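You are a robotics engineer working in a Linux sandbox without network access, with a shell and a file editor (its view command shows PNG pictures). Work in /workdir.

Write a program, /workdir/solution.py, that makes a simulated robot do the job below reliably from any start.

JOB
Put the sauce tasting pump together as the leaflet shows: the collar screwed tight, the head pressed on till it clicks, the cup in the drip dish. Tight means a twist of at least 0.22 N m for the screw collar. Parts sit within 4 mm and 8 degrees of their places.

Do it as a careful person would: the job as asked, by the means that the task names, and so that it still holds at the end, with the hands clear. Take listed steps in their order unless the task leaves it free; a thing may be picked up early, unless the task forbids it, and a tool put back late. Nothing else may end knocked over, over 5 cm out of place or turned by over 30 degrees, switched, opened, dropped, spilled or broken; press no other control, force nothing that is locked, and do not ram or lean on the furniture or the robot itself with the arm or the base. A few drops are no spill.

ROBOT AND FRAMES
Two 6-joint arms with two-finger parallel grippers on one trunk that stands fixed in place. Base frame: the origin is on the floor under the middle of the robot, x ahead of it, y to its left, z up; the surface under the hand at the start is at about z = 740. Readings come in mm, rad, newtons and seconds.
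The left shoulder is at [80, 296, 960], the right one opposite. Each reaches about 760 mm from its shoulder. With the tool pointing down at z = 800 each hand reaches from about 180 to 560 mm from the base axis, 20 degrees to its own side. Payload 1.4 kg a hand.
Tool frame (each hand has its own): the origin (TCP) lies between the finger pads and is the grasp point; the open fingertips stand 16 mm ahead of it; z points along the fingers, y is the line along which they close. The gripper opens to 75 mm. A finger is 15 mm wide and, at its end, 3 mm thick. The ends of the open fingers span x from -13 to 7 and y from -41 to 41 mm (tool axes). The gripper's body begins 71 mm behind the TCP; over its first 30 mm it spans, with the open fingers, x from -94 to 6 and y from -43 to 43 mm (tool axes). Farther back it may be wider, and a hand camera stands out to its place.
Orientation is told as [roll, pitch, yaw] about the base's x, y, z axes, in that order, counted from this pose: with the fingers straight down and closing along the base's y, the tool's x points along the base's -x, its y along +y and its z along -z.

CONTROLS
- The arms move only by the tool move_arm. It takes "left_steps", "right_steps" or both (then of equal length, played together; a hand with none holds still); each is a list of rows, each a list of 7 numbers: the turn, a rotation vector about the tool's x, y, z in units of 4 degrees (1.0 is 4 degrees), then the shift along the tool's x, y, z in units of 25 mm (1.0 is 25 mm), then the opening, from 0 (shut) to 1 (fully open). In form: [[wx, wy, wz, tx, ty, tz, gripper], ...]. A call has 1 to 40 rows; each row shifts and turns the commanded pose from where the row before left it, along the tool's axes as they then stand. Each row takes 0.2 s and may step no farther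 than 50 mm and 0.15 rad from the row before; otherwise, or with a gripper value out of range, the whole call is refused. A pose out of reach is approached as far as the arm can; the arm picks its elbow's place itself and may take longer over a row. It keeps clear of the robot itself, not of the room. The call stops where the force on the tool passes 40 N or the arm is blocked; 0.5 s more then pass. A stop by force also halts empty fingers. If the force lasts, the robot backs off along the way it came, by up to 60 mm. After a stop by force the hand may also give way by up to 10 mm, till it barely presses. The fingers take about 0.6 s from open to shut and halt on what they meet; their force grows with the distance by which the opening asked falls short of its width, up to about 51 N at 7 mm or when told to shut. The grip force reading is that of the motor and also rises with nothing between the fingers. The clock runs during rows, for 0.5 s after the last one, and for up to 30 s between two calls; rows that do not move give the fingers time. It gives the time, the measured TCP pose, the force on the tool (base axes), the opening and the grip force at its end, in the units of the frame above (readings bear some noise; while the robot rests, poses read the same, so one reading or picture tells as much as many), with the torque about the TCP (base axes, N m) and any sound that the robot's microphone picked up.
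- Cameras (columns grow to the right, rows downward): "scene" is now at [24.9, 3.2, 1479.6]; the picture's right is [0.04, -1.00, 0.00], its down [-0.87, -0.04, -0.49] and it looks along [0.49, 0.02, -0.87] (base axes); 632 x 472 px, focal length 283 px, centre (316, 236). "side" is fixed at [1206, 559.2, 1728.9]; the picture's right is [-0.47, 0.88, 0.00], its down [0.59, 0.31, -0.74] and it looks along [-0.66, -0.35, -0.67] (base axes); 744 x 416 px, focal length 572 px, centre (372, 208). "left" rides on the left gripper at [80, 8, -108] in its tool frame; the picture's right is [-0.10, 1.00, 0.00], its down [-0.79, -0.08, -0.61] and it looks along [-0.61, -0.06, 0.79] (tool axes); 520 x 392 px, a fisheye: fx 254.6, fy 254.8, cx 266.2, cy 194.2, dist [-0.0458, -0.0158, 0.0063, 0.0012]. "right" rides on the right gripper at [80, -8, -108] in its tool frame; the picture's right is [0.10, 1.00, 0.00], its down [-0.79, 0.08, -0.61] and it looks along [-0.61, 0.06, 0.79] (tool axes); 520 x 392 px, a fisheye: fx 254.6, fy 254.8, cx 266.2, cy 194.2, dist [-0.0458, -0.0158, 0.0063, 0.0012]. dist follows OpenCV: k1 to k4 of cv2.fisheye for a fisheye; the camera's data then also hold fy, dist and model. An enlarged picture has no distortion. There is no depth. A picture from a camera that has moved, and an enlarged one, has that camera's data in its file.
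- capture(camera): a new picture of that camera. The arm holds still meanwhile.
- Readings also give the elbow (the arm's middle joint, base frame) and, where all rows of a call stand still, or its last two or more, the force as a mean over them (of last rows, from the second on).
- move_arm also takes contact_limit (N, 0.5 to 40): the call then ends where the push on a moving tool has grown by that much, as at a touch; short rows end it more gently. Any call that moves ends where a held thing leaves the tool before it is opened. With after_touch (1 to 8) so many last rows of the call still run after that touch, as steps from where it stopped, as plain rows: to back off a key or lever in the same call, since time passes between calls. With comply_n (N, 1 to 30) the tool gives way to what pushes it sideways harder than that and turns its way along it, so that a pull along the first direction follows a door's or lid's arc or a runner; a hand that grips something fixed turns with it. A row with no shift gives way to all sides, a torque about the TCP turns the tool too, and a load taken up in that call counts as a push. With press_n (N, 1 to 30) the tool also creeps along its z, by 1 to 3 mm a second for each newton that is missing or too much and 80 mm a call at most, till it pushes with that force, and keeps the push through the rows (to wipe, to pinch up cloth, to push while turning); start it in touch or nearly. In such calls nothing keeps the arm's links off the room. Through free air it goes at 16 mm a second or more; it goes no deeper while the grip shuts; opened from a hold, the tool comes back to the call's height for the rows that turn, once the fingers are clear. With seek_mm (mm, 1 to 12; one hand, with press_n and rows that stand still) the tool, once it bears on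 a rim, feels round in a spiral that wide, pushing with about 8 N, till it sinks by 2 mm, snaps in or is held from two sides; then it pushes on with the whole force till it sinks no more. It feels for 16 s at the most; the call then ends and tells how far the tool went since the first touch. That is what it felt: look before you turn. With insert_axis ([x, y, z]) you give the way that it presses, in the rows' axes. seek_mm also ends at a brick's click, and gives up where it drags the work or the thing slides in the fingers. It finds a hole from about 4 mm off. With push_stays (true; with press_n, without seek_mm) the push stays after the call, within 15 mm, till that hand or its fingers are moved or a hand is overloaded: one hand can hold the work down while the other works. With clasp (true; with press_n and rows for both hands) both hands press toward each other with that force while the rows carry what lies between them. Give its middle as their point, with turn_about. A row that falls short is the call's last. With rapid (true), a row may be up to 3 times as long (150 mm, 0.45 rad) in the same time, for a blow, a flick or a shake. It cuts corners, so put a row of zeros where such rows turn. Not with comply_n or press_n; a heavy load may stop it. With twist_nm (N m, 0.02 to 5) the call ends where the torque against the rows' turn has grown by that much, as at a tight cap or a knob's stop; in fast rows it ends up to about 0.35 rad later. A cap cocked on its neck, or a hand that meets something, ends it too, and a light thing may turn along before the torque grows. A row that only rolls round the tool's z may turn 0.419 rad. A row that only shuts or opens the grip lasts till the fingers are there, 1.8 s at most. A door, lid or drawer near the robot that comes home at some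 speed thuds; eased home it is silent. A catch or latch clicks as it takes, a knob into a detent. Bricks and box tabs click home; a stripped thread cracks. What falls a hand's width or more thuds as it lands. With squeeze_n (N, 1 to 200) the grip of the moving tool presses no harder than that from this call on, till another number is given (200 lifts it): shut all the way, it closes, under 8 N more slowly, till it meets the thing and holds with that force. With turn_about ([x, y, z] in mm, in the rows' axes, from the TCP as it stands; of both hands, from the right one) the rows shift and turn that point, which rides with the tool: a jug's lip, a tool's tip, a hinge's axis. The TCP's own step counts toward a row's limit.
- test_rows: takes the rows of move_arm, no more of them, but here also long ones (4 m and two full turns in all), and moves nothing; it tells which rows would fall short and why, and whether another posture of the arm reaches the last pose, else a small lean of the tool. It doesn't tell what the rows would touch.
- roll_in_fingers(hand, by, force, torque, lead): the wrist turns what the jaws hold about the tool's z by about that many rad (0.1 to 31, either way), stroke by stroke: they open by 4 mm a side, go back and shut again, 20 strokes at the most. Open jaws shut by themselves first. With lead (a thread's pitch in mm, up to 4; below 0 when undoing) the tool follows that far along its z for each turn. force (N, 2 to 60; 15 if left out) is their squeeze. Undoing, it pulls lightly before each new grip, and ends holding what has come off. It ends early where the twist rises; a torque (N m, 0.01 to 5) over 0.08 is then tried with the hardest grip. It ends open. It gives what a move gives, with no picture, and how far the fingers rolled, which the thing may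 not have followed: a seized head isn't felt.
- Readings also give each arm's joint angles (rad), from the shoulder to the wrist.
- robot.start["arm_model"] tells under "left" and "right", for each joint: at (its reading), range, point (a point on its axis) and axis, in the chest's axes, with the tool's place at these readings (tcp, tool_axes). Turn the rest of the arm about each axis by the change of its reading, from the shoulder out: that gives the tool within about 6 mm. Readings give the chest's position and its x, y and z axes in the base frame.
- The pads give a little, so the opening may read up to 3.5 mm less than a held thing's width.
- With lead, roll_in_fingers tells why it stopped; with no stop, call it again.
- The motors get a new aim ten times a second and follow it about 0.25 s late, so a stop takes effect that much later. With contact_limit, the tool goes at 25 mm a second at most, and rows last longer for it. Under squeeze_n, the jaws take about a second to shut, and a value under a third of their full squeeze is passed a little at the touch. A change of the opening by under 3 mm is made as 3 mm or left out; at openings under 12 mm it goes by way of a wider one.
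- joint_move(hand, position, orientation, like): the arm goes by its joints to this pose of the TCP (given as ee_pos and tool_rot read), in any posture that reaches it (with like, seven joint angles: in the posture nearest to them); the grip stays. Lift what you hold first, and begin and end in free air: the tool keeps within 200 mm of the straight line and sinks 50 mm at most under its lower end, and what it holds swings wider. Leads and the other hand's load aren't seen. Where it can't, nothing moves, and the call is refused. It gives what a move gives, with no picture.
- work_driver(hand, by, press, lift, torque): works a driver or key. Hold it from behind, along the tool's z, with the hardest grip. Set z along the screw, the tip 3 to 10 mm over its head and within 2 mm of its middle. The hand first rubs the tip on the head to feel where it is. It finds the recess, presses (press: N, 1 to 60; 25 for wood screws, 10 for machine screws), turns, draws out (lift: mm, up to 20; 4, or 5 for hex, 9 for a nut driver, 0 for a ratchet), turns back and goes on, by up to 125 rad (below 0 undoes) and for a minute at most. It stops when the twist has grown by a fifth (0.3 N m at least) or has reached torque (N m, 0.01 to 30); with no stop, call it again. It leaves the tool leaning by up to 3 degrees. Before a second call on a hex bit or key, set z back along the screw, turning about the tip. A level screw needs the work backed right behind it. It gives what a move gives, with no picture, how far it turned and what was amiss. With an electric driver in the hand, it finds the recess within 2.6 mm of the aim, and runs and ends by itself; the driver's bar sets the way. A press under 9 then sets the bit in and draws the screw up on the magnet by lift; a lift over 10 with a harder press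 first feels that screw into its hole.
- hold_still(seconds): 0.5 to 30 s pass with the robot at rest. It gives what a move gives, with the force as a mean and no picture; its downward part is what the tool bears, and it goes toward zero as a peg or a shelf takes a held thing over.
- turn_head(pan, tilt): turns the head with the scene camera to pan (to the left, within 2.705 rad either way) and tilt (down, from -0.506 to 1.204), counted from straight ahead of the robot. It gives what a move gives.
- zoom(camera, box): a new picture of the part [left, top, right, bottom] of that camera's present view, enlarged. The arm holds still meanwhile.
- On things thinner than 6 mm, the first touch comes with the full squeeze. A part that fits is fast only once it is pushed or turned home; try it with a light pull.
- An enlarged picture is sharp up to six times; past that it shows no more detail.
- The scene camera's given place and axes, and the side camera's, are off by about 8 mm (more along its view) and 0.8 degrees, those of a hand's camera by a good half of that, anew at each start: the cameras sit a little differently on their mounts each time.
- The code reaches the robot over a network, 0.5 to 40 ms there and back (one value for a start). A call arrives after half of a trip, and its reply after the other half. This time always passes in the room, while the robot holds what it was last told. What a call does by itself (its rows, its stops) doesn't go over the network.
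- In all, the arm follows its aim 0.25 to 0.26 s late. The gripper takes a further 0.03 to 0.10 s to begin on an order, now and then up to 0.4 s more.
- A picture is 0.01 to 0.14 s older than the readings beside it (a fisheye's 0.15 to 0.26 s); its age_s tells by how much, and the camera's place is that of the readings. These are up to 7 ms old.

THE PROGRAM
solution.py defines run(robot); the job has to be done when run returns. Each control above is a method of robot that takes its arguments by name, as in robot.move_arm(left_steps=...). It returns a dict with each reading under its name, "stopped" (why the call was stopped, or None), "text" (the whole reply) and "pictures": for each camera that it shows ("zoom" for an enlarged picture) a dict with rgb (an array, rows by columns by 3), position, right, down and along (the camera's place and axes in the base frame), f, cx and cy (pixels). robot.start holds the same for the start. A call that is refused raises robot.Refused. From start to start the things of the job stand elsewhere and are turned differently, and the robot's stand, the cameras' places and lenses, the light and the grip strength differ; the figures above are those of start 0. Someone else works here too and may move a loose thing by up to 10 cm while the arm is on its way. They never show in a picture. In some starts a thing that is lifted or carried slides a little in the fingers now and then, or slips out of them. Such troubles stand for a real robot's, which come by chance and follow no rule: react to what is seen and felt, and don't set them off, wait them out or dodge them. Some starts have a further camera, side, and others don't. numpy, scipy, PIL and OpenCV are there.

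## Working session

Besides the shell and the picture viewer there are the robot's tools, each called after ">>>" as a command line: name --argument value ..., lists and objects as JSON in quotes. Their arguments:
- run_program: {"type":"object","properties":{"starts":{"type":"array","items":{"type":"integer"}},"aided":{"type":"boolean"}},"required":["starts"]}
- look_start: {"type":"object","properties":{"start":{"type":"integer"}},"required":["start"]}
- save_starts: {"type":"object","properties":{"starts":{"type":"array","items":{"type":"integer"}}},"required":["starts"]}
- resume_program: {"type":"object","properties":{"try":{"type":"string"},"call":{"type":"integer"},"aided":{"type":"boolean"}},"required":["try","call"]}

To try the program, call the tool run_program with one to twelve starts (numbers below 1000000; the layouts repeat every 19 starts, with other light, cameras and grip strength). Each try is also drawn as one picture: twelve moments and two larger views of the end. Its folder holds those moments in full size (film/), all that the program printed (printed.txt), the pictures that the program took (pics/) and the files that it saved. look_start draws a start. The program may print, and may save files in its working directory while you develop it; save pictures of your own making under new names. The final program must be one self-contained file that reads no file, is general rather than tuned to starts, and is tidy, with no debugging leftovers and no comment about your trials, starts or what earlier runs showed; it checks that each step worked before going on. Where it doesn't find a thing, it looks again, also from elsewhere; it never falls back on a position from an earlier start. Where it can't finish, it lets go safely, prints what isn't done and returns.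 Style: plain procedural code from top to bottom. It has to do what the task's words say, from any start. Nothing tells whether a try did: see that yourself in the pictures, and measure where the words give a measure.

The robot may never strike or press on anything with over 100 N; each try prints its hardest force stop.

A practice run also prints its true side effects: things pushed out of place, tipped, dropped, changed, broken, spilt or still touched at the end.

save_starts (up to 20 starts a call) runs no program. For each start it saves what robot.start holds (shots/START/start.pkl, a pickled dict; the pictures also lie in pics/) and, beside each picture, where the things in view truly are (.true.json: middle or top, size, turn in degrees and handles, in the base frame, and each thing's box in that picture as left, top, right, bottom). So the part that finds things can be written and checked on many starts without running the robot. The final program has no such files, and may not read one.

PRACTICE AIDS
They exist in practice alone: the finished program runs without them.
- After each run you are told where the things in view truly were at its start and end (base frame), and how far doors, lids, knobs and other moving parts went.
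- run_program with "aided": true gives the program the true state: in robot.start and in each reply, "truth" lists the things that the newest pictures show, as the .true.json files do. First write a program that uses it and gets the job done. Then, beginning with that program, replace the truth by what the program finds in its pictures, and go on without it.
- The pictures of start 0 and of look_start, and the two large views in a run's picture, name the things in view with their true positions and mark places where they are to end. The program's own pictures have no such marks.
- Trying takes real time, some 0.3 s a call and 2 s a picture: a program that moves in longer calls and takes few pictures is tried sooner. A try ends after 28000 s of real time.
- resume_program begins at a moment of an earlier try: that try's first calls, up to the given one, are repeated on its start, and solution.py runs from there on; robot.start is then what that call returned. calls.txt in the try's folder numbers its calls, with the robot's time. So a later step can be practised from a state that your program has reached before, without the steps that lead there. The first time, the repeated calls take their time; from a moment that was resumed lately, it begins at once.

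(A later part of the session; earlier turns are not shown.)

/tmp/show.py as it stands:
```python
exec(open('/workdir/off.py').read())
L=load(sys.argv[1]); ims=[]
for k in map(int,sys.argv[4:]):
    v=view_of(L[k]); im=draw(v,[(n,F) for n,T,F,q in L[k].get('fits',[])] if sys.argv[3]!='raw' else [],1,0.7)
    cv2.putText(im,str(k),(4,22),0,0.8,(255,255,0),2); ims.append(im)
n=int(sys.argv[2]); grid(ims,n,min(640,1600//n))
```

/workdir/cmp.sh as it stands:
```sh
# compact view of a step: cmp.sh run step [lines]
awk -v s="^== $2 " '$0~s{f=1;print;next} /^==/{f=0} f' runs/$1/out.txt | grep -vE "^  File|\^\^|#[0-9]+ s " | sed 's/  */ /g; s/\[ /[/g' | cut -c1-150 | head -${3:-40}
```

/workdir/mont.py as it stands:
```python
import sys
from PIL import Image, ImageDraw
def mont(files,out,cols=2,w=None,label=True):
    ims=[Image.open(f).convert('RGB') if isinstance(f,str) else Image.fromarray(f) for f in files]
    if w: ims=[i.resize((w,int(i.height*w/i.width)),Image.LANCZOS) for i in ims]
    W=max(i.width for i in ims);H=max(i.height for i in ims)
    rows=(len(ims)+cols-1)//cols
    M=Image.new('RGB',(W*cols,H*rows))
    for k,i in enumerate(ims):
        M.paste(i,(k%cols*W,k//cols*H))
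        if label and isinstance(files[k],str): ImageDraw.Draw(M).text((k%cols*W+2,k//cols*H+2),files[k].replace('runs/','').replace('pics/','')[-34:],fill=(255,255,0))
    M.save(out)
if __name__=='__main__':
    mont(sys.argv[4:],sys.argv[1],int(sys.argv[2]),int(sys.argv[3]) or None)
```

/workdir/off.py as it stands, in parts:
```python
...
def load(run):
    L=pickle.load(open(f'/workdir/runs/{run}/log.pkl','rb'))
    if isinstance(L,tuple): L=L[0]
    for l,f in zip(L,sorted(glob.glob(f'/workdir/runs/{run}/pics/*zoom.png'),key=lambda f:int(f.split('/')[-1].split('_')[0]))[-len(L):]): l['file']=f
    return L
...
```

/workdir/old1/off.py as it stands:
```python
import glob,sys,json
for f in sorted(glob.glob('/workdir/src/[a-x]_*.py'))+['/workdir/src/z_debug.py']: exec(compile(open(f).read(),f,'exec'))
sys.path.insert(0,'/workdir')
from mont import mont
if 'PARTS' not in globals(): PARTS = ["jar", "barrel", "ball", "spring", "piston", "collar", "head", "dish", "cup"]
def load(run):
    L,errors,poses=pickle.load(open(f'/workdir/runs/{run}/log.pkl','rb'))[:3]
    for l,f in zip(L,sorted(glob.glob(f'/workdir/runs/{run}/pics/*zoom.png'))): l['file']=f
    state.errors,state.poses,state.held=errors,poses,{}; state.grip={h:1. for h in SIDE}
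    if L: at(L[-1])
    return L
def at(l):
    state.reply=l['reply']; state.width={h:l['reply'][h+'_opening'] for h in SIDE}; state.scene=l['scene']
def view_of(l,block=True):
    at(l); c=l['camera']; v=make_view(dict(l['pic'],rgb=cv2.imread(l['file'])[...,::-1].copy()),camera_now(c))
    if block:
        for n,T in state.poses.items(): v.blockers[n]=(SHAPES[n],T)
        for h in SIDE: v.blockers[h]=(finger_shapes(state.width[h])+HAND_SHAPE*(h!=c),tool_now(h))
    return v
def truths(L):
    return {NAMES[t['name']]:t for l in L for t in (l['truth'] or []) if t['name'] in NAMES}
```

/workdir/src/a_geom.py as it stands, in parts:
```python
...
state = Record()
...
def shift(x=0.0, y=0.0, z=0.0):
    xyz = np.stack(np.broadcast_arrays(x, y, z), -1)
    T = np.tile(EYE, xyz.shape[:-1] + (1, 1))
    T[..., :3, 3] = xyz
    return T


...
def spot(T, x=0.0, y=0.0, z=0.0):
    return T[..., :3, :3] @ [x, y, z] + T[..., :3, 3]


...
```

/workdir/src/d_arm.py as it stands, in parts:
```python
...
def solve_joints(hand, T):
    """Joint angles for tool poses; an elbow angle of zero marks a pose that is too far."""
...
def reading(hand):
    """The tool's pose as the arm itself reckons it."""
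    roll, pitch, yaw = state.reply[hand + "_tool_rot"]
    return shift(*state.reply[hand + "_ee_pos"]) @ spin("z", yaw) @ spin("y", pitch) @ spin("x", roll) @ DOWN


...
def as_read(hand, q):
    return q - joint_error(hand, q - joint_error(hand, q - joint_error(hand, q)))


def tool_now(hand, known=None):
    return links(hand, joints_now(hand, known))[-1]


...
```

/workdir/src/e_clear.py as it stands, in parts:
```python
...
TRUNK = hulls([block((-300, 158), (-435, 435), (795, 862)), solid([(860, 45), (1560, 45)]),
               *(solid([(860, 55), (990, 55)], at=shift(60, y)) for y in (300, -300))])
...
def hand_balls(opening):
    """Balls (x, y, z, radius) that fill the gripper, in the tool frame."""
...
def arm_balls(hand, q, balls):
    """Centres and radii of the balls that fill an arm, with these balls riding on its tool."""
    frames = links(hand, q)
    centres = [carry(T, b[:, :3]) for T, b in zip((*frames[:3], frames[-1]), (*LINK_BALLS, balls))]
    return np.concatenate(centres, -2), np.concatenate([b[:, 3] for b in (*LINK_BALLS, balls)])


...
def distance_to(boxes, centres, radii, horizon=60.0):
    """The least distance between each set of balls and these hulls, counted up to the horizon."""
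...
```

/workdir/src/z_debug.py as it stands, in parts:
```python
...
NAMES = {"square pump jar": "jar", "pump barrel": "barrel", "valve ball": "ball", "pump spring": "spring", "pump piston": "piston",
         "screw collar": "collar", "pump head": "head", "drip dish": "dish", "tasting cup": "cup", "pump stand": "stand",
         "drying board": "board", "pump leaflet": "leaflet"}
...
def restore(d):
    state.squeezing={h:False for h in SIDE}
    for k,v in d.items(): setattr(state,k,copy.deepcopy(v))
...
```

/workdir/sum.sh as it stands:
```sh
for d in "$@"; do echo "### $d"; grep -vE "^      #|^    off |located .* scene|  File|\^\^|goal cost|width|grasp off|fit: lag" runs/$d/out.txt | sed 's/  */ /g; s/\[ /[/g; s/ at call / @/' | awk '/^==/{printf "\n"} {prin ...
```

```bash
cd /workdir; cat > /tmp/b.py <<'EOF'
exec(open('/workdir/off.py').read())
L=load('031_start43')
for k in (56,60,64):
    restore(L[k]['state']); h=L[k]['camera']; T=tool_now(h)
    print(k,h,state.width[h],spot(T),spot(reading(h)))
    for dz in (0,-10,-20,-35,-50,-70):
        q=solve_joints(h,shift(z=dz)@T)
        print('   ',dz,[np.round(distance_to(TRUNK,*arm_balls(h,qq,hand_balls(o)))) for qq in(q,as_read(h,q)) for o in (state.width[h],75)])
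L=load('031_start45')
k=max(i for i,l in enumerate(L) if l['call']<445)
for k in (k,):
    restore(L[k]['state']); h=L[k]['camera']; T=tool_now(h)
    print(k,L[k]['call'],h,state.width[h],spot(T),spot(reading(h)))
    for dz in (0,-10,-20,-35,-50,-70):
        q=solve_joints(h,shift(z=dz)@T)
        print('   ',dz,[np.round(distance_to(TRUNK,*arm_balls(h,qq,hand_balls(o)))) for qq in(q,as_read(h,q)) for o in (state.width[h],75)])
EOF
python /tmp/b.py
```

```text
56 left 44.4 [209.11 -62.59 839.43] [209.3 -62.3 839.3]
    0 [np.float64(17.0), np.float64(3.0), np.float64(16.0), np.float64(2.0)]
    -10 [np.float64(14.0), np.float64(-1.0), np.float64(13.0), np.float64(-2.0)]
    -20 [np.float64(10.0), np.float64(-3.0), np.float64(9.0), np.float64(-5.0)]
    -35 [np.float64(7.0), np.float64(-8.0), np.float64(5.0), np.float64(-9.0)]
    -50 [np.float64(6.0), np.float64(-9.0), np.float64(5.0), np.float64(-10.0)]
    -70 [np.float64(6.0), np.float64(-9.0), np.float64(5.0), np.float64(-10.0)]
60 right 44.4 [208.52 -71.1  838.02] [204.9 -70.8 839.4]
    0 [np.float64(16.0), np.float64(3.0), np.float64(14.0), np.float64(-0.0)]
    -10 [np.float64(14.0), np.float64(-0.0), np.float64(12.0), np.float64(-3.0)]
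    -20 [np.float64(12.0), np.float64(-3.0), np.float64(9.0), np.float64(-5.0)]
    -35 [np.float64(9.0), np.float64(-6.0), np.float64(6.0), np.float64(-9.0)]
    -50 [np.float64(9.0), np.float64(-6.0), np.float64(6.0), np.float64(-9.0)]
    -70 [np.float64(9.0), np.float64(-6.0), np.float64(6.0), np.float64(-9.0)]
64 right 44.4 [209.07 -70.74 840.56] [204.8 -69.9 842.1]
    0 [np.float64(18.0), np.float64(4.0), np.float64(15.0), np.float64(1.0)]
    -10 [np.float64(15.0), np.float64(1.0), np.float64(12.0), np.float64(-1.0)]
    -20 [np.float64(12.0), np.float64(-2.0), np.float64(9.0), np.float64(-4.0)]
    -35 [np.float64(10.0), np.float64(-6.0), np.float64(6.0), np.float64(-7.0)]
    -50 [np.float64(10.0), np.float64(-6.0), np.float64(6.0), np.float64(-9.0)]
    -70 [np.float64(10.0), np.float64(-6.0), np.float64(6.0), np.float64(-9.0)]
112 444 left 27.8 [265.19  68.37 827.74] [266.7  57.5 828.8]
    0 [np.float64(28.0), np.float64(21.0), np.float64(28.0), np.float64(21.0)]
    -10 [np.float64(21.0), np.float64(13.0), np.float64(22.0), np.float64(13.0)]
    -20 [np.float64(16.0), np.float64(6.0), np.float64(17.0), np.float64(7.0)]
    -35 [np.float64(12.0), np.float64(4.0), np.float64(12.0), np.float64(4.0)]
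    -50 [np.float64(10.0), np.float64(4.0), np.float64(10.0), np.float64(4.0)]
    -70 [np.float64(10.0), np.float64(4.0), np.float64(10.0), np.float64(4.0)]
```

```bash
cd /workdir; sh sum.sh 031_start44 | cut -c1-1500; cat runs/031_start44/printed.txt | tail -30
```

```text
### 031_start44

== 0 the look round @0 t 0 | off truth: {'jar': [1.0, 2.0, 0.0], 'barrel': [-5.0, 4.0, 2.0], 'spring': [-4.0, 5.0, 1.0], 'piston': [-1.0, 4.0, -0.0], 'dish': [1.0, 1.0, -0.0], 'cup': [-0.0, 3.0, 0.0 |
== 1 the jar in the stand @74 t 109 | plan right True 0.07 56 39.3 | take: missing -2.12 lag [1.62 -0.73 -0.62] | fit: off [-0.42 -0.54 0.18 0.76 -0.01 2.9 ] | in seat [-0.23 -0.56 90.75 0.65 -0.04 2.9 ] | truth {'jar': ([441.0, -50.0, 802.0], 0, 0.0), 'stand': ([408.0, -50.0, 760.0], 0, -90.0)} |
== 2 the barrel in the jar @204 t 211 | plan right False 0.23 26.2 3.68 | take: missing 0.29 lag [0.48 -0.91 -0.06] | gone ball | located ball 0.56 left [231.04 68.69 746. ] [0. 0. 1.] | plan right True 0.55 27 2.03 | take: missing -0.57 lag [-0.18 0.18 1.06] | fit: off [-0.11 -0.62 -0.12 3.28 0.39 0.41] | in seat [0.06 -0.11 89.96 0.77 -2.67 -0.21] | truth {'jar': ([440.0, -50.0, 802.0], 0, 0.0), 'barrel': ([443.0, -49.0, 813.0], 0, 110.0)} |
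== 3 the ball in the barrel @431 t 424 | plan right True 0.52 12 10.08 | take: missing 3.18 lag [1.66 -1.52 -8.6 ] | fit: off [-0.22 0.18 0.02 -1.33 -1.08 -1.87] | in seat [0. 0. -0. -0.02 0.01 0.22] | truth {'barrel': ([445.0, -49.0, 813.0], 0, 110.0), 'ball': ([445.0, -49.0, 815.0], 118, 92.0)} |
== 4 the spring in the barrel @531 t 525 | plan left True 0.3 18 16.03 | take: missing -1.07 lag [-1.12 0.9 -2.54] | fit: off [-1.46 -1.3 -0.14 0.58 -1.33 -2.11] | in seat [3.47 0.58 -9.68 0.11 2.87 0.86] | truth {'barrel': ([445.0, -49.0, 813.0], 0, 110.0), 'spring': ([445.0, -50.0, 832.0], 0, 95.0)} |
== 5 the barrel in the middle of the jar @623 t 618 | misplaced barrel [0. 0. 0. -4.33 -0.84 0. ] | take: missing -2.08 lag [-0.61 -0.61 -0.28] | misplaced barrel [0. 0. 0. -2.99 -1.81 0. ] | take: missing -0.61 lag [-0.32 -0.25 -0.61] | misplaced barrel [0. 0. 0. -1.5 -2.41 0. ] | take: missing 0.49 lag [-0.26 0.18 -1.04] | misplaced barrel [0. 0. 0. -2.54 -2.01 0. ] | take: missing -0.89 lag [1.21 0.3 0.43] | TROUBLE the barrel does not stay straight | misplaced barrel [0. 0. 0. -0.43 -2.23 -0. ] | take: missing -0.59 lag [-1.17 -1.15 -0.82] | misplaced barrel [0. 0. 0. -0.09 -0.39 0. ] | truth {'jar': ([441.0, -49.0, 802.0], 0, 0.0), 'barrel': ([441.0, -49.0, 813.0], 0, 109.0)} |
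== 6 the piston in the barrel @957 t 955 | plan left True 0.04 11 56.26 | take: missing 0.46 lag [-0.83 1.01 -1.83] | fit: off [0.1 -0.58 -0. 0.41 -0.47 0.83] | in seat [0.46 0.18 134.99 -0.61 0.61 0.88] | truth {'barrel': ([443.0, -50.0, 813.0], 0, 109.0), 'piston': ([443.0, -51.0, 883.0], 0, -129.0)} |
== 7 the barrel in the middle under the collar @1088 t 1068 | misplaced barrel [0. 0. 0. -2.07 0.85 0. ] | take: missing -0.03 lag [-0.62 -1.1 0.41] | misplaced barrel [0. 0. 0. -0.51 0.41 0. ] | truth {'jar': ([441.0, -49.0, 802.0], 0, 0.0), 'barrel': ([441.0, -50.0, 813.0], 0, 108.0)} |
== 8 the collar on the jar @1148 t 1131 | plan right True 0.51 51.4 13.57 | take: missing -1.09 lag [-1.18 0.21 2.07] | fit: off [-0.5 0.77 0. -0.29 0.19 -0.3 ] | in seat [0. 0.67 -165. -0.08 0.09 -0.21] | truth {'jar': ([441.0, -49.0, 802.0], 0, 0.0), 'collar': ([441.0, -49.0, 867.0], 0, 55.0)} |
== 9 the collar screwed tight @1264 t 1239 | left 11.53 5:0.05/-0.03 35:-0.01/0.01 65:0.00/0.02 95:0.00/0.06 125:-0.01/0.04 155:-0.01/0.05 180:0.01/0.01 | left 10.76 5:-0.07/-0.06 35:0.02/0.00 65:-0.06/-0.02 95:-0.03/-0.03 125:-0.06/-0.01 155:-0.01/0.05 180:0.03/0.02 | left 9.6 5:0.01/-0.03 35:-0.01/-0.04 65:0.01/-0.04 95:0.02/-0.00 125:0.00/0.03 155:0.02/0.04 180:-0.07/0.05 | left 8.12 5:-0.03/-0.03 35:-0.05/0.02 65:0.01/0.02 95:0.04/-0.01 125:-0.04/0.06 155:-0.03/0.04 180:0.01/0.01 | left 6.62 5:0.00/-0.03 35:-0.05/-0.02 65:0.00/-0.03 95:0.00/0.02 125:0.02/0.01 155:-0.02/0.04 180:-0.06/0.03 | left 4.76 5:-0.05/-0.03 35:-0.02/-0.06 65:-0.07/0.02 95:-0.01/0.01 125:-0.03/0.05 155:-0.03/0.05 180:-0.01/-0.03 | left 3.65 5:0.09/-0.10 10:0.01/-0.07 15:0.07/0.04 20:0.21/0.23 22:0.22/0.24 24:0.27/0.28 26:0.33/0.36 28:0.41/0.45 | TROUBLE the collar binds before it is down | left 2.48 5:0.15/0.07 10:0.66/0.31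 12:0.53/0.40 | thread left 2.56 |
== 10 the head clicked on @1451 t 1497 | plan left True 0.05 38 43.68 | take: missing -0.39 lag [0.62 3.9 0.54] | fit: off [-0.51 -0.69 0.26 1.79 0.68 13.98] | press [-74.66 53.5 -120.96] [-1.3, 0.6, 25.9] 0 | TROUBLE the head does not click | TROUBLE the head cannot be lined up with the piston | plan left True 0.04 38 37.98 | take: missing -1.2 lag [-2.72 3.14 -5.1 ] | fit: off [-0.25 -0.49 0.07 1.57 -0.57 10.18] | !! 1821 move_arm None ['heard: snap'] | press [-57.54 52.97 -115.98] [-3.1, -0.7, 26.2] 1 | in seat [0.76 5.97 2.37 1.71 -0.08 1.36] | TROUBLE the head does not sit right | in seat [0.74 6.02 2.33 1.56 -0.4 1.2 ] | plan left True 0.05 38 40.24 | take: missing -1.31 lag [-2.24 0.91 -3.02] | TROUBLE the head cannot be lined up with the piston | TROUBLE the head cannot be lined up with the piston | !! 1942 move_arm None ['heard: pop'] | TROUBLE a place is out of the left arm's reach | !! 1949 move_arm None ['right hand out of reach, approached as far as the arm can: row 1 (row 1: the arm would meet the other arm; short by 4.0 mm and 0.0 rad)'] | TROUBLE the head lies badly in the fingers | TROUBLE the head lies badly in the fingers | gone dish | gone cup | TROUBLE no hand can get at the head | truth {'piston': ([350.0, -279.0, 767.0], 92, -125.0), 'head': ([359.0, 387.0, 753.0], 71, -104.0)} | FAILED Traceback (most recent call last): | insist(step, *arguments) | try: real_insist(step,*arguments) | return step(*arguments) | fetch(name) | plan, direct = plan_carry(nam
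== 99 end @2003 t 2031 |
    888 TROUBLE the barrel does not stay straight
    1426 TROUBLE the collar binds before it is down
    1613 TROUBLE the head does not click
    1631 TROUBLE the head cannot be lined up with the piston
    1836 TROUBLE the head does not sit right
    1908 TROUBLE the head cannot be lined up with the piston
    1933 TROUBLE the head cannot be lined up with the piston
    1944 TROUBLE a place is out of the left arm's reach
    1950 TROUBLE the head lies badly in the fingers
    1956 TROUBLE the head lies badly in the fingers
    2000 TROUBLE no hand can get at the head
Not done: the head clicked on (no hand can get at the head)
Not begun: the dish in its frame; the cup in the dish; the spout over the cup; the cup in the middle of the dish
calls 2003 pics 324 real 1257 cpu 163
```

View /workdir/runs/031_start44/film.png

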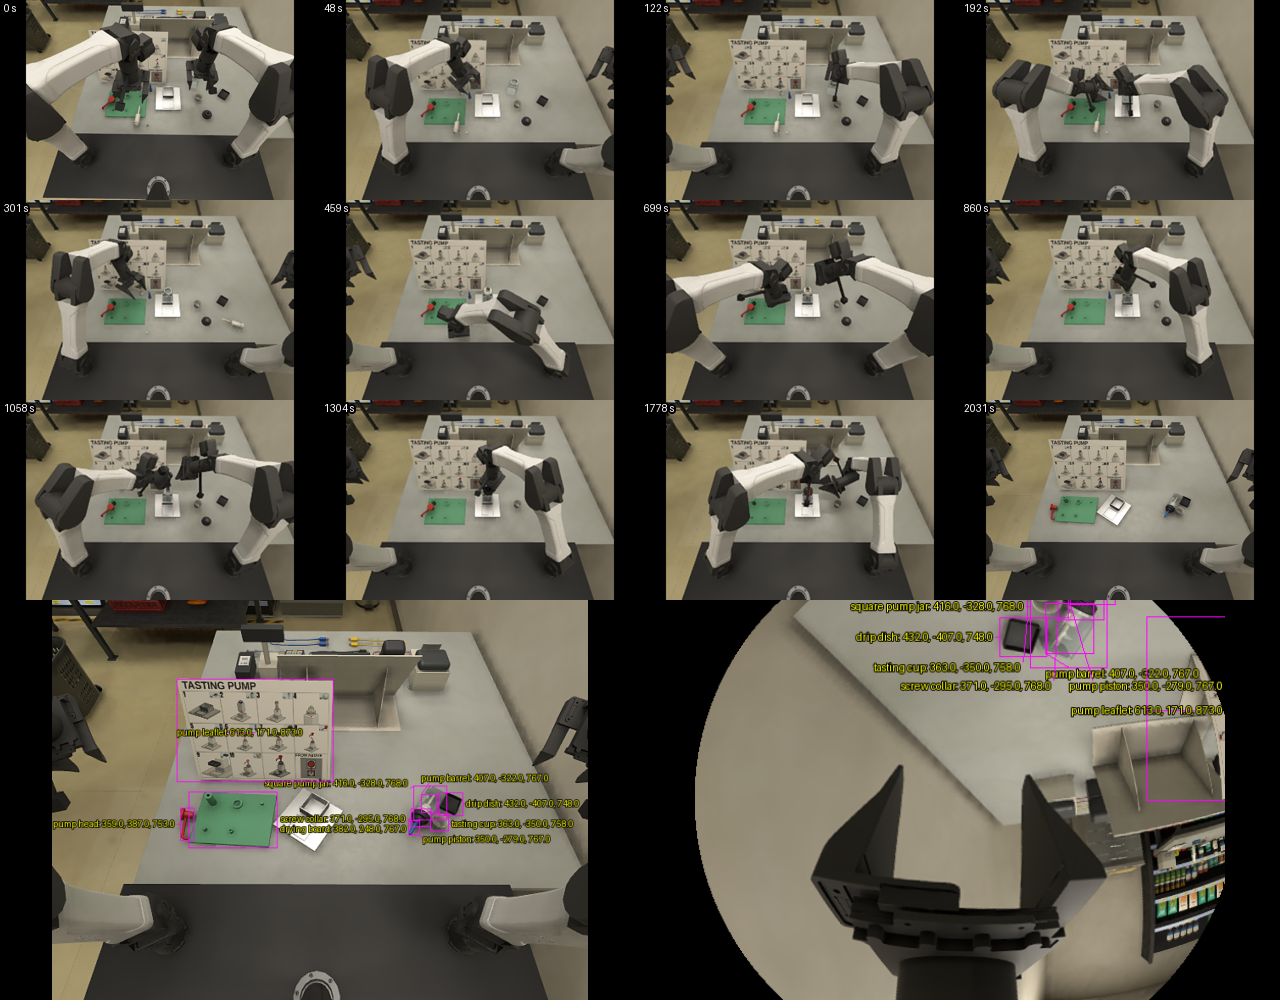

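```bash
cd /workdir; sh cmp.sh 031_start44 10 130 | grep -v "^ off" | cut -c1-120; grep -h "press \[" runs/0[23]*/out.txt
```

```text
== 10 the head clicked on at call 1451 t 1497
 plan left True 0.05 38 43.68
 #243 l head q0.77 sh0.94 s1 d[0.1 0.4 0.6][-0.2 4.3 -2.1]
 #244 l head q0.77 sh1.00 s0 d[-0.1 0.5 -0.4][-0.2 -1. -0.7]
 #245 l head q0.77 sh1.00 s1 d[0. 0.1 0.1][0.6 0.9 -0.6]
 take: missing -0.39 lag [0.62 3.9 0.54]
 #246 l head q0.69 sh1.00 s1 d[0. 0.2 0.1][0.1 0.9 -0.7]
 width 36.8 force 38.7
 grasp off [-0.33 0.04 -0.07 1.14 1.03 0.14]
 #247 l head q0.70 sh0.98 s0 d[0.9 -0.9 -0.4][1.3 -0.4 -0.2]
 goal cost 0.01
 #248 l head q0.73 sh0.98 s0 d[-0.4 -0. 0.2][-0.4 -0. 0.2]
 #249 l piston q0.63 sh0.55 s9 d[0.8 -0. 0.2][2.9 10.2 0.3]
 #249 l head q0.70 sh0.99 s0 d[0.3 0.1 -0.3][0.4 -0.2 -0. ]
 #250 r piston q0.77 sh0.43 s4 d[-0.1 0.3 -0.1][-1.9 -2.2 -3.1]
 #250 r head q0.66 sh0.67 s6 d[-0. 0.2 0. ][0.3 0.2 2.7]
 #251 l piston q0.27 sh0.54 s6 d[0.4 0. 0.2][0.9 4.5 -0.9]
 #251 l piston q0.28 sh0.56 s3 d[0.4 0. 0.1][0.7 4.6 -0.5]
 #251 l head q0.71 sh0.98 s0 d[0.1 -0.1 -0.2][-0.3 0. -0.1]
 #252 r piston q0.58 sh0.47 s0 d[0.1 0.1 -0. ][-0. -0.1 0.2]
 #252 r head q0.77 sh0.71 s1 d[0. -0.3 0.2][1. 0.2 0.4]
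 #253 l piston q0.45 sh0.42 s0 d[-0. -0. -0.][-0. -0.7 0.3]
 #253 l head q0.69 sh0.99 s0 d[-0.2 0.4 0.1][-0.6 -0. 0.4]
 #254 r piston q0.66 sh0.43 s0 d[0. 0.1 -0. ][0.1 -0.6 -0.2]
 #254 r head q0.74 sh0.71 s1 d[-0. -0.3 0. ][1. -0.6 -0.1]
 #255 l piston q0.41 sh0.38 s0 d[0. 0. 0.][0. 0.1 -0. ]
 #255 l piston q0.42 sh0.50 s6 d[0.1 -0.1 0.2][2. 5.7 0.7]
 #255 l head q0.68 sh0.99 s0 d[-0.1 -0.1 0. ][-0.6 -0. 0.2]
 #256 r piston q0.67 sh0.41 s0 d[0. 0.1 0. ][-0. -0.2 0. ]
 #256 r head q0.75 sh0.71 s1 d[-0.1 -0.1 -0.1][-0.2 -1. -0.4]
 #257 l piston q0.40 sh0.41 s0 d[0.2 0. 0. ][0. 0.6 -0.3]
 #257 l piston q0.44 sh0.53 s6 d[0.3 -0.1 0.1][2.1 6.1 -0.1]
 #257 l head q0.68 sh0.99 s0 d[0.1 0.3 0.1][-0.8 -0. 0.4]
 #258 r piston q0.69 sh0.39 s1 d[0. 0.1 -0. ][1.3 -0.8 -0.3]
 #258 r head q0.76 sh0.72 s0 d[0. -0.2 0.2][0.5 0.2 -0.4]
 fit: lag [-3.93 3.77 -9.06]
 #259 l piston q0.56 sh0.40 s1 d[-0. -0.1 -0.1][-0.1 -1.5 0.6]
 #259 l head q0.71 sh0.98 s0 d[0.2 0.2 -0. ][-0.5 -0. 0.2]
 #260 r piston q0.66 sh0.30 s2 d[0.1 0.2 0. ][1. -0.5 -0. ]
 #260 r head q0.78 sh0.71 s1 d[-0.2 -0.3 0.1][1.3 -0.3 0.2]
 fit: off [-0.51 -0.69 0.26 1.79 0.68 13.98]
 press [-74.66 53.5 -120.96] [-1.3, 0.6, 25.9] 0
 TROUBLE the head does not click
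 #261 l head q0.68 sh0.97 s9 d[-0.5 11.1 -1.7][-2.2 1.2 6.3]
 goal cost 0.02
 #262 l head q0.71 sh0.97 s0 d[-0.6 0.4 -0.1][-0.2 -0. -0. ]
 #263 l piston q0.21 sh0.52 s1 d[-0.1 -0. -0.1][-0.8 -2. 0.2]
 #263 l piston q0.13 sh0.50 s1 d[-0.1 -0. -0.1][-0.3 -2. 0.2]
 #263 l head q0.68 sh0.97 s0 d[-0.1 0.2 0. ][-0.5 -0. 0.1]
 #264 r piston q0.40 sh0.41 s1 d[0.1 0.1 0.1][-1.3 1.1 0.1]
 #264 r piston q0.37 sh0.42 s0 d[0. 0.1 0.1][-1.3 1.1 0.1]
 #264 r head q0.74 sh0.73 s1 d[-0.1 0.5 -0.2][-0.2 -0.4 -0.9]
 TROUBLE the head cannot be lined up with the piston
 #265 l head q0.71 sh0.97 s0 d[-0.1 -0.1 -0. ][-0.2 -0.1 0.1]
 goal cost 0.01
 #266 l head q0.73 sh0.97 s0 d[1.8 0.1 0.1][-0.1 0.1 0.9]
 #267 l head q0.76 sh1.00 s2 d[3.2 0.5 -1.6][-0.3 3.3 -0.7]
 plan left True 0.04 38 37.98
 #270 l head q0.77 sh1.00 s0 d[-0.2 -0.1 -0.4][1.3 1.5 -0.8]
 #271 l head q0.78 sh1.00 s1 d[-0.8 -0.1 0.1][0. -0.3 0.2]
 #272 l head q0.76 sh1.00 s1 d[-0.4 0. 0.1][0.5 0.1 -0.4]
 take: missing -1.2 lag [-2.72 3.14 -5.1 ]
 #273 l head q0.71 sh1.00 s0 d[-0.1 0. -0.1][0.1 -0. 0.2]
 width 36.8 force 37.8
 grasp off [-0. -0.08 0.02 -2.09 -0.14 -1.6 ]
 #274 l head q0.72 sh0.98 s0 d[-0.4 0.1 -0. ][0.1 0.2 0.6]
 goal cost 0.0
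 #275 l head q0.72 sh0.97 s0 d[-0.1 -0.3 -0.1][-0.6 0.1 0.1]
 #276 l piston q0.24 sh0.57 s2 d[-0. 0.1 0.2][1.2 2.8 -0.5]
 #276 l piston q0.29 sh0.59 s2 d[0.1 0.1 0. ][-0.7 3.1 -1.4]
 #276 l head q0.72 sh0.99 s0 d[0.3 -0.2 0.2][-0.1 -0.1 -0.1]
 #277 r piston q0.26 sh0.57 s1 d[-0.1 0.2 -0.1][1.3 -0. -0.5]
 #277 r piston q0.81 sh0.44 s15 d[-0.4 0.4 0.2][-7.8 -5.9 -2.7]
 #277 r head q0.71 sh0.70 s2 d[0.2 0.3 -0.2][2.9 0.2 -0.5]
 #278 l piston q0.44 sh0.47 s2 d[-0.2 -0. -0.1][0.1 -2.9 0.4]
 #278 l head q0.71 sh0.98 s0 d[-0.2 -0. -0.2][-1.1 0.1 0.3]
 #279 r piston q0.83 sh0.45 s0 d[-0.1 0.2 0. ][-0.1 0.2 -0.2]
 #279 r head q0.71 sh0.70 s1 d[-0. 0.1 0.2][1.9 -0.4 -0.4]
 #280 l piston q0.62 sh0.37 s0 d[-0.2 -0.1 0. ][0.5 -0.1 0.7]
 #280 l head q0.72 sh0.99 s1 d[-0.2 0.5 -0. ][-2.3 0.2 0.9]
 #281 r piston q0.72 sh0.42 s0 d[-0.1 0.1 0. ][-0.1 0.1 -0. ]
 #281 r head q0.69 sh0.69 s2 d[-0.1 -0.4 0.2][2.3 -0.7 -0.5]
 #282 l piston q0.63 sh0.39 s0 d[-0.2 -0. 0. ][0.1 0. 0.3]
 #282 l head q0.72 sh0.99 s0 d[-0.1 0.2 -0.1][-1.4 0.1 0.5]
 #283 r piston q0.74 sh0.40 s0 d[-0. 0.1 0. ][-0. 0. -0.1]
 #283 r head q0.69 sh0.69 s1 d[0.1 -0.3 0.2][1.7 -0.5 -0.2]
 fit: lag [-4.63 4.27 -8.21]
 #284 l piston q0.63 sh0.32 s1 d[0. -0.1 -0.1][-0.1 -1.4 0.4]
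 #284 l head q0.72 sh0.99 s0 d[0.1 0.2 -0.1][-1. 0.1 0.4]
 #285 r piston q0.65 sh0.30 s1 d[-0.1 0. -0. ][1.1 0.4 0.2]
 #285 r head q0.70 sh0.68 s1 d[-0. -0.4 0.2][1.2 -0.9 -0.2]
 fit: off [-0.25 -0.49 0.07 1.57 -0.57 10.18]
 !! 1821 move_arm None ['heard: snap']
 press [-57.54 52.97 -115.98] [-3.1, -0.7, 26.2] 1
 #286 l piston q0.40 sh0.35 s0 d[0. 0. -0.1][-0.8 -0.6 -0.4]
 #286 l head q0.82 sh1.00 s14 d[0.5 -3.5 1.6][-11.3 -0.3 -2.1]
 #287 r piston q0.55 sh0.22 s0 d[0. 0. 0.1][-0.6 0.5 -0.1]
 #287 r head q0.80 sh1.00 s5 d[0.1 0.6 -0.7][-4. -0.5 -2.3]
 in seat [0.76 5.97 2.37 1.71 -0.08 1.36]
 TROUBLE the head does not sit right
 #288 l piston q0.65 sh0.20 s1 d[-0. 0. -0.1][-1.6 -2.1 0.1]
 #288 l head q0.85 sh1.00 s1 d[0. -0.1 0.1][-1.4 -0.2 0.5]
 #289 r piston q0.52 sh0.21 s0 d[-0. 0. 0.1][-0.7 0.7 -0.1]
 #289 r head q0.83 sh1.00 s2 d[-0.1 0.2 -0.2][-1.4 -0.6 -1.5]
 in seat [0.74 6.02 2.33 1.56 -0.4 1.2 ]
 plan left True 0.05 38 40.24
 #290 l head q0.78 sh1.00 s0 d[-0.1 -0.1 0.2][-1.7 0.8 0.6]
 #291 l head q0.76 sh1.00 s1 d[-0.2 0. -0.2][-1.3 -1.2 0.7]
 #292 l head q0.77 sh1.00 s0 d[-0.1 0.2 -0.2][0.3 0. 0.3]
 take: missing -1.31 lag [-2.24 0.91 -3.02]
 #293 l head q0.77 sh1.00 s0 d[0. 0.2 0. ][0.4 0.4 -0. ]
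 width 36.5 force 38.4
 grasp off [0.04 0.22 0.04 -1.13 0.16 -2.14]
 #294 l head q0.73 sh0.96 s0 d[0. -0.3 0.1][1.2 0. -0.2]
 goal cost 0.0
 #295 l head q0.73 sh0.97 s0 d[-0.2 -0.2 0.2][0.3 -0.1 -0.2]
 #296 l piston q0.30 sh0.51 s0 d[-0. -0. -0.][0.1 -0.9 0.4]
 #296 l piston q0.31 sh0.50 s0 d[-0.1 -0. -0. ][0.4 -1. 0.2]
 #296 l head q0.72 sh0.98 s0 d[0.3 0.7 -0.3][-0.8 0.2 0.6]
 #297 r piston q0.17 sh0.48 s0 d[-0. -0. 0.1][-0.6 0.5 -0. ]
 #297 r piston q0.16 sh0.48 s0 d[-0. -0. 0.][-0.6 0.6 0.1]
    press [-22.71  20.18 -63.41] [-6.4, 2.6, 13.2] 1
    press [-32.03  -9.11 -63.49] [-2.7, -1.4, 14.9] 1
    press [-19.24   6.56 -40.86] [0.9, -2.8, 14.7] 1
    press [ -74.66   53.5  -120.96] [-1.3, 0.6, 25.9] 0
    press [ -57.54   52.97 -115.98] [-3.1, -0.7, 26.2] 1
```

```bash
cd /workdir; cat > /tmp/tr.py <<'EOF'
exec(open('/workdir/off.py').read())
L=load(sys.argv[1]); names=sys.argv[4:]; last=None
for k in range(int(sys.argv[2]),min(int(sys.argv[3])+1,len(L))):
    l=L[k]; t={NAMES[t['name']]:t for t in (l['truth'] or []) if t['name'] in NAMES}
    s=' '.join(f"{n}:{[int(a) for a in t[n]['centre']]},{t[n]['tilt']},{int(t[n]['yaw'])}" for n in names if n in t)
    if s!=last and s: print(k,l['call'],l['camera'][0],s)
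    last=s or last
EOF
python /tmp/tr.py 031_start44 255 323 head piston collar jar stand
```

```text
255 1553 l head:[414, -46, 937],1,-90 piston:[440, -50, 883],0,-128 collar:[440, -50, 858],0,42 jar:[440, -50, 802],0,0 stand:[408, -50, 760],0,-90
257 1567 l head:[414, -45, 938],1,-90 piston:[440, -50, 883],0,-128 collar:[440, -50, 858],0,42 jar:[440, -50, 802],0,0 stand:[408, -50, 760],0,-90
259 1579 l head:[420, -41, 932],1,-90 piston:[441, -50, 883],1,-128 collar:[440, -50, 858],0,42 jar:[440, -50, 802],0,0 stand:[408, -50, 760],0,-90
260 1581 r head:[420, -41, 932],1,-90 piston:[441, -50, 883],1,-129 collar:[440, -50, 858],0,42 jar:[440, -50, 802],0,0 stand:[408, -50, 760],0,-90
261 1616 l head:[428, -44, 938],10,-90 piston:[440, -51, 883],0,-133 collar:[441, -51, 858],0,42 jar:[441, -51, 802],0,0 stand:[408, -50, 760],0,-90
262 1623 l head:[420, -42, 947],1,-90 piston:[440, -51, 883],0,-133 collar:[441, -51, 858],0,42 jar:[441, -51, 802],0,0 stand:[408, -50, 760],0,-90
263 1629 l head:[419, -42, 948],0,-91 piston:[440, -51, 883],0,-133 collar:[441, -51, 858],0,42 jar:[441, -51, 802],0,0 stand:[408, -50, 760],0,-90
264 1631 r head:[419, -42, 949],0,-91 piston:[440, -51, 883],0,-133 collar:[441, -51, 858],0,42 jar:[441, -51, 802],0,0 stand:[408, -50, 760],0,-90
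265 1634 l head:[420, -44, 952],0,-90 piston:[440, -51, 883],0,-133 collar:[441, -51, 858],0,42 jar:[441, -51, 802],0,0 stand:[408, -50, 760],0,-90
266 1642 l head:[281, -231, 788],1,-172 piston:[440, -51, 883],0,-133 collar:[441, -51, 858],0,42 jar:[441, -51, 802],0,0 stand:[408, -50, 760],0,-90
267 1657 l head:[284, -227, 756],0,-175 piston:[440, -51, 883],0,-133 collar:[441, -51, 858],0,42 jar:[441, -51, 802],0,0 stand:[408, -50, 760],0,-90
268 1661 s head:[284, -227, 756],0,-175 piston:[440, -51, 883],0,-133 collar:[441, -51, 858],0,42 jar:[441, -51, 802],0,0
270 1678 l head:[284, -227, 756],0,-175 piston:[440, -51, 883],0,-133 collar:[441, -51, 858],0,42 jar:[441, -51, 802],0,0 stand:[408, -50, 760],0,-90
274 1712 l head:[285, -227, 824],1,-175 piston:[440, -51, 883],0,-133 collar:[441, -51, 858],0,42 jar:[441, -51, 802],0,0 stand:[408, -50, 760],0,-90
275 1717 l head:[420, -45, 945],1,-90 piston:[440, -51, 883],0,-133 collar:[441, -51, 858],0,42 jar:[441, -51, 802],0,0 stand:[408, -50, 760],0,-90
276 1730 l head:[418, -42, 946],0,-90 piston:[440, -51, 883],0,-133 collar:[441, -51, 858],0,42 jar:[441, -51, 802],0,0 stand:[408, -50, 760],0,-90
278 1744 l head:[412, -49, 940],1,-90 piston:[440, -51, 883],0,-133 collar:[441, -51, 858],0,42 jar:[441, -51, 802],0,0 stand:[408, -50, 760],0,-90
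280 1758 l head:[411, -50, 937],1,-91 piston:[440, -51, 883],0,-133 collar:[441, -51, 858],0,42 jar:[441, -51, 802],0,0 stand:[408, -50, 760],0,-90
282 1772 l head:[412, -50, 937],1,-91 piston:[440, -51, 883],0,-133 collar:[441, -51, 858],0,42 jar:[441, -51, 802],0,0 stand:[408, -50, 760],0,-90
284 1791 l head:[415, -52, 930],2,-91 piston:[442, -52, 884],3,-133 collar:[441, -51, 858],0,42 jar:[441, -51, 802],0,0 stand:[408, -50, 760],0,-90
286 1832 l head:[407, -51, 918],7,-88 piston:[438, -50, 884],4,-130 collar:[440, -51, 858],0,42 jar:[440, -51, 802],0,0 stand:[408, -50, 760],0,-90
294 1889 l head:[406, -50, 941],6,-89 piston:[437, -50, 906],3,-131 collar:[438, -50, 877],1,42 jar:[440, -50, 822],1,0 stand:[408, -50, 760],0,-90
295 1893 l head:[412, -52, 946],0,-90 piston:[439, -52, 909],2,-133 collar:[439, -52, 880],1,42 jar:[439, -51, 825],1,0 stand:[408, -50, 760],0,-90
296 1906 l head:[412, -51, 949],1,-91 piston:[440, -51, 912],1,-133 collar:[440, -50, 883],1,42 jar:[440, -50, 827],1,0 stand:[408, -50, 760],0,-90
297 1908 r head:[412, -51, 949],1,-91 piston:[440, -51, 912],1,-133 collar:[440, -51, 883],1,42 jar:[440, -50, 827],1,0 stand:[408, -50, 760],0,-90
298 1911 l head:[412, -51, 946],1,-91 piston:[440, -51, 909],2,-133 collar:[440, -51, 880],1,42 jar:[439, -50, 825],1,0 stand:[408, -50, 760],0,-90
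299 1918 l head:[411, -51, 941],1,-90 piston:[439, -50, 903],2,-133 collar:[439, -50, 875],1,42 jar:[439, -50, 819],1,0 stand:[408, -50, 760],0,-90
300 1931 l head:[411, -50, 948],0,-90 piston:[440, -50, 911],1,-133 collar:[440, -50, 882],0,42 jar:[439, -50, 826],0,0 stand:[408, -50, 760],0,-90
302 1936 l head:[411, -50, 946],1,-90 piston:[439, -50, 908],1,-133 collar:[439, -50, 879],0,42 jar:[439, -49, 824],0,0 stand:[408, -50, 760],0,-90
303 1944 l head:[319, -239, 780],34,-171 piston:[350, -279, 767],92,-125 collar:[371, -295, 768],90,-127 jar:[416, -328, 768],90,-127 stand:[383, 28, 760],0,-123
304 1947 l head:[321, -241, 781],35,-171 piston:[350, -279, 767],92,-125 collar:[371, -295, 768],90,-127 jar:[416, -328, 768],90,-127 stand:[383, 28, 760],0,-123
305 1953 l head:[324, -245, 823],35,-171 piston:[350, -279, 767],92,-125 collar:[371, -295, 768],90,-127 jar:[416, -328, 768],90,-127 stand:[383, 28, 760],0,-123
306 1959 l head:[326, -247, 821],35,-171 piston:[350, -279, 767],92,-125 collar:[371, -295, 768],90,-127 jar:[416, -328, 768],90,-127 stand:[383, 28, 760],0,-123
307 1968 l head:[365, 370, 779],1,-89 piston:[350, -279, 767],92,-125 collar:[371, -295, 768],90,-127 jar:[416, -328, 768],90,-127 stand:[383, 28, 760],0,-123
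308 1983 l head:[359, 387, 753],71,-104 piston:[350, -279, 767],92,-125 collar:[371, -295, 768],90,-127 jar:[416, -328, 768],90,-127 stand:[383, 28, 760],0,-123
309 1986 s head:[359, 387, 753],71,-104 piston:[350, -279, 767],92,-125 collar:[371, -295, 768],90,-127 jar:[416, -328, 768],90,-127
```

```bash
cd /workdir; python /tmp/show.py 031_start44 4 fit 249 250 251 252 257 258 259 260
```

```text
(no output)
```

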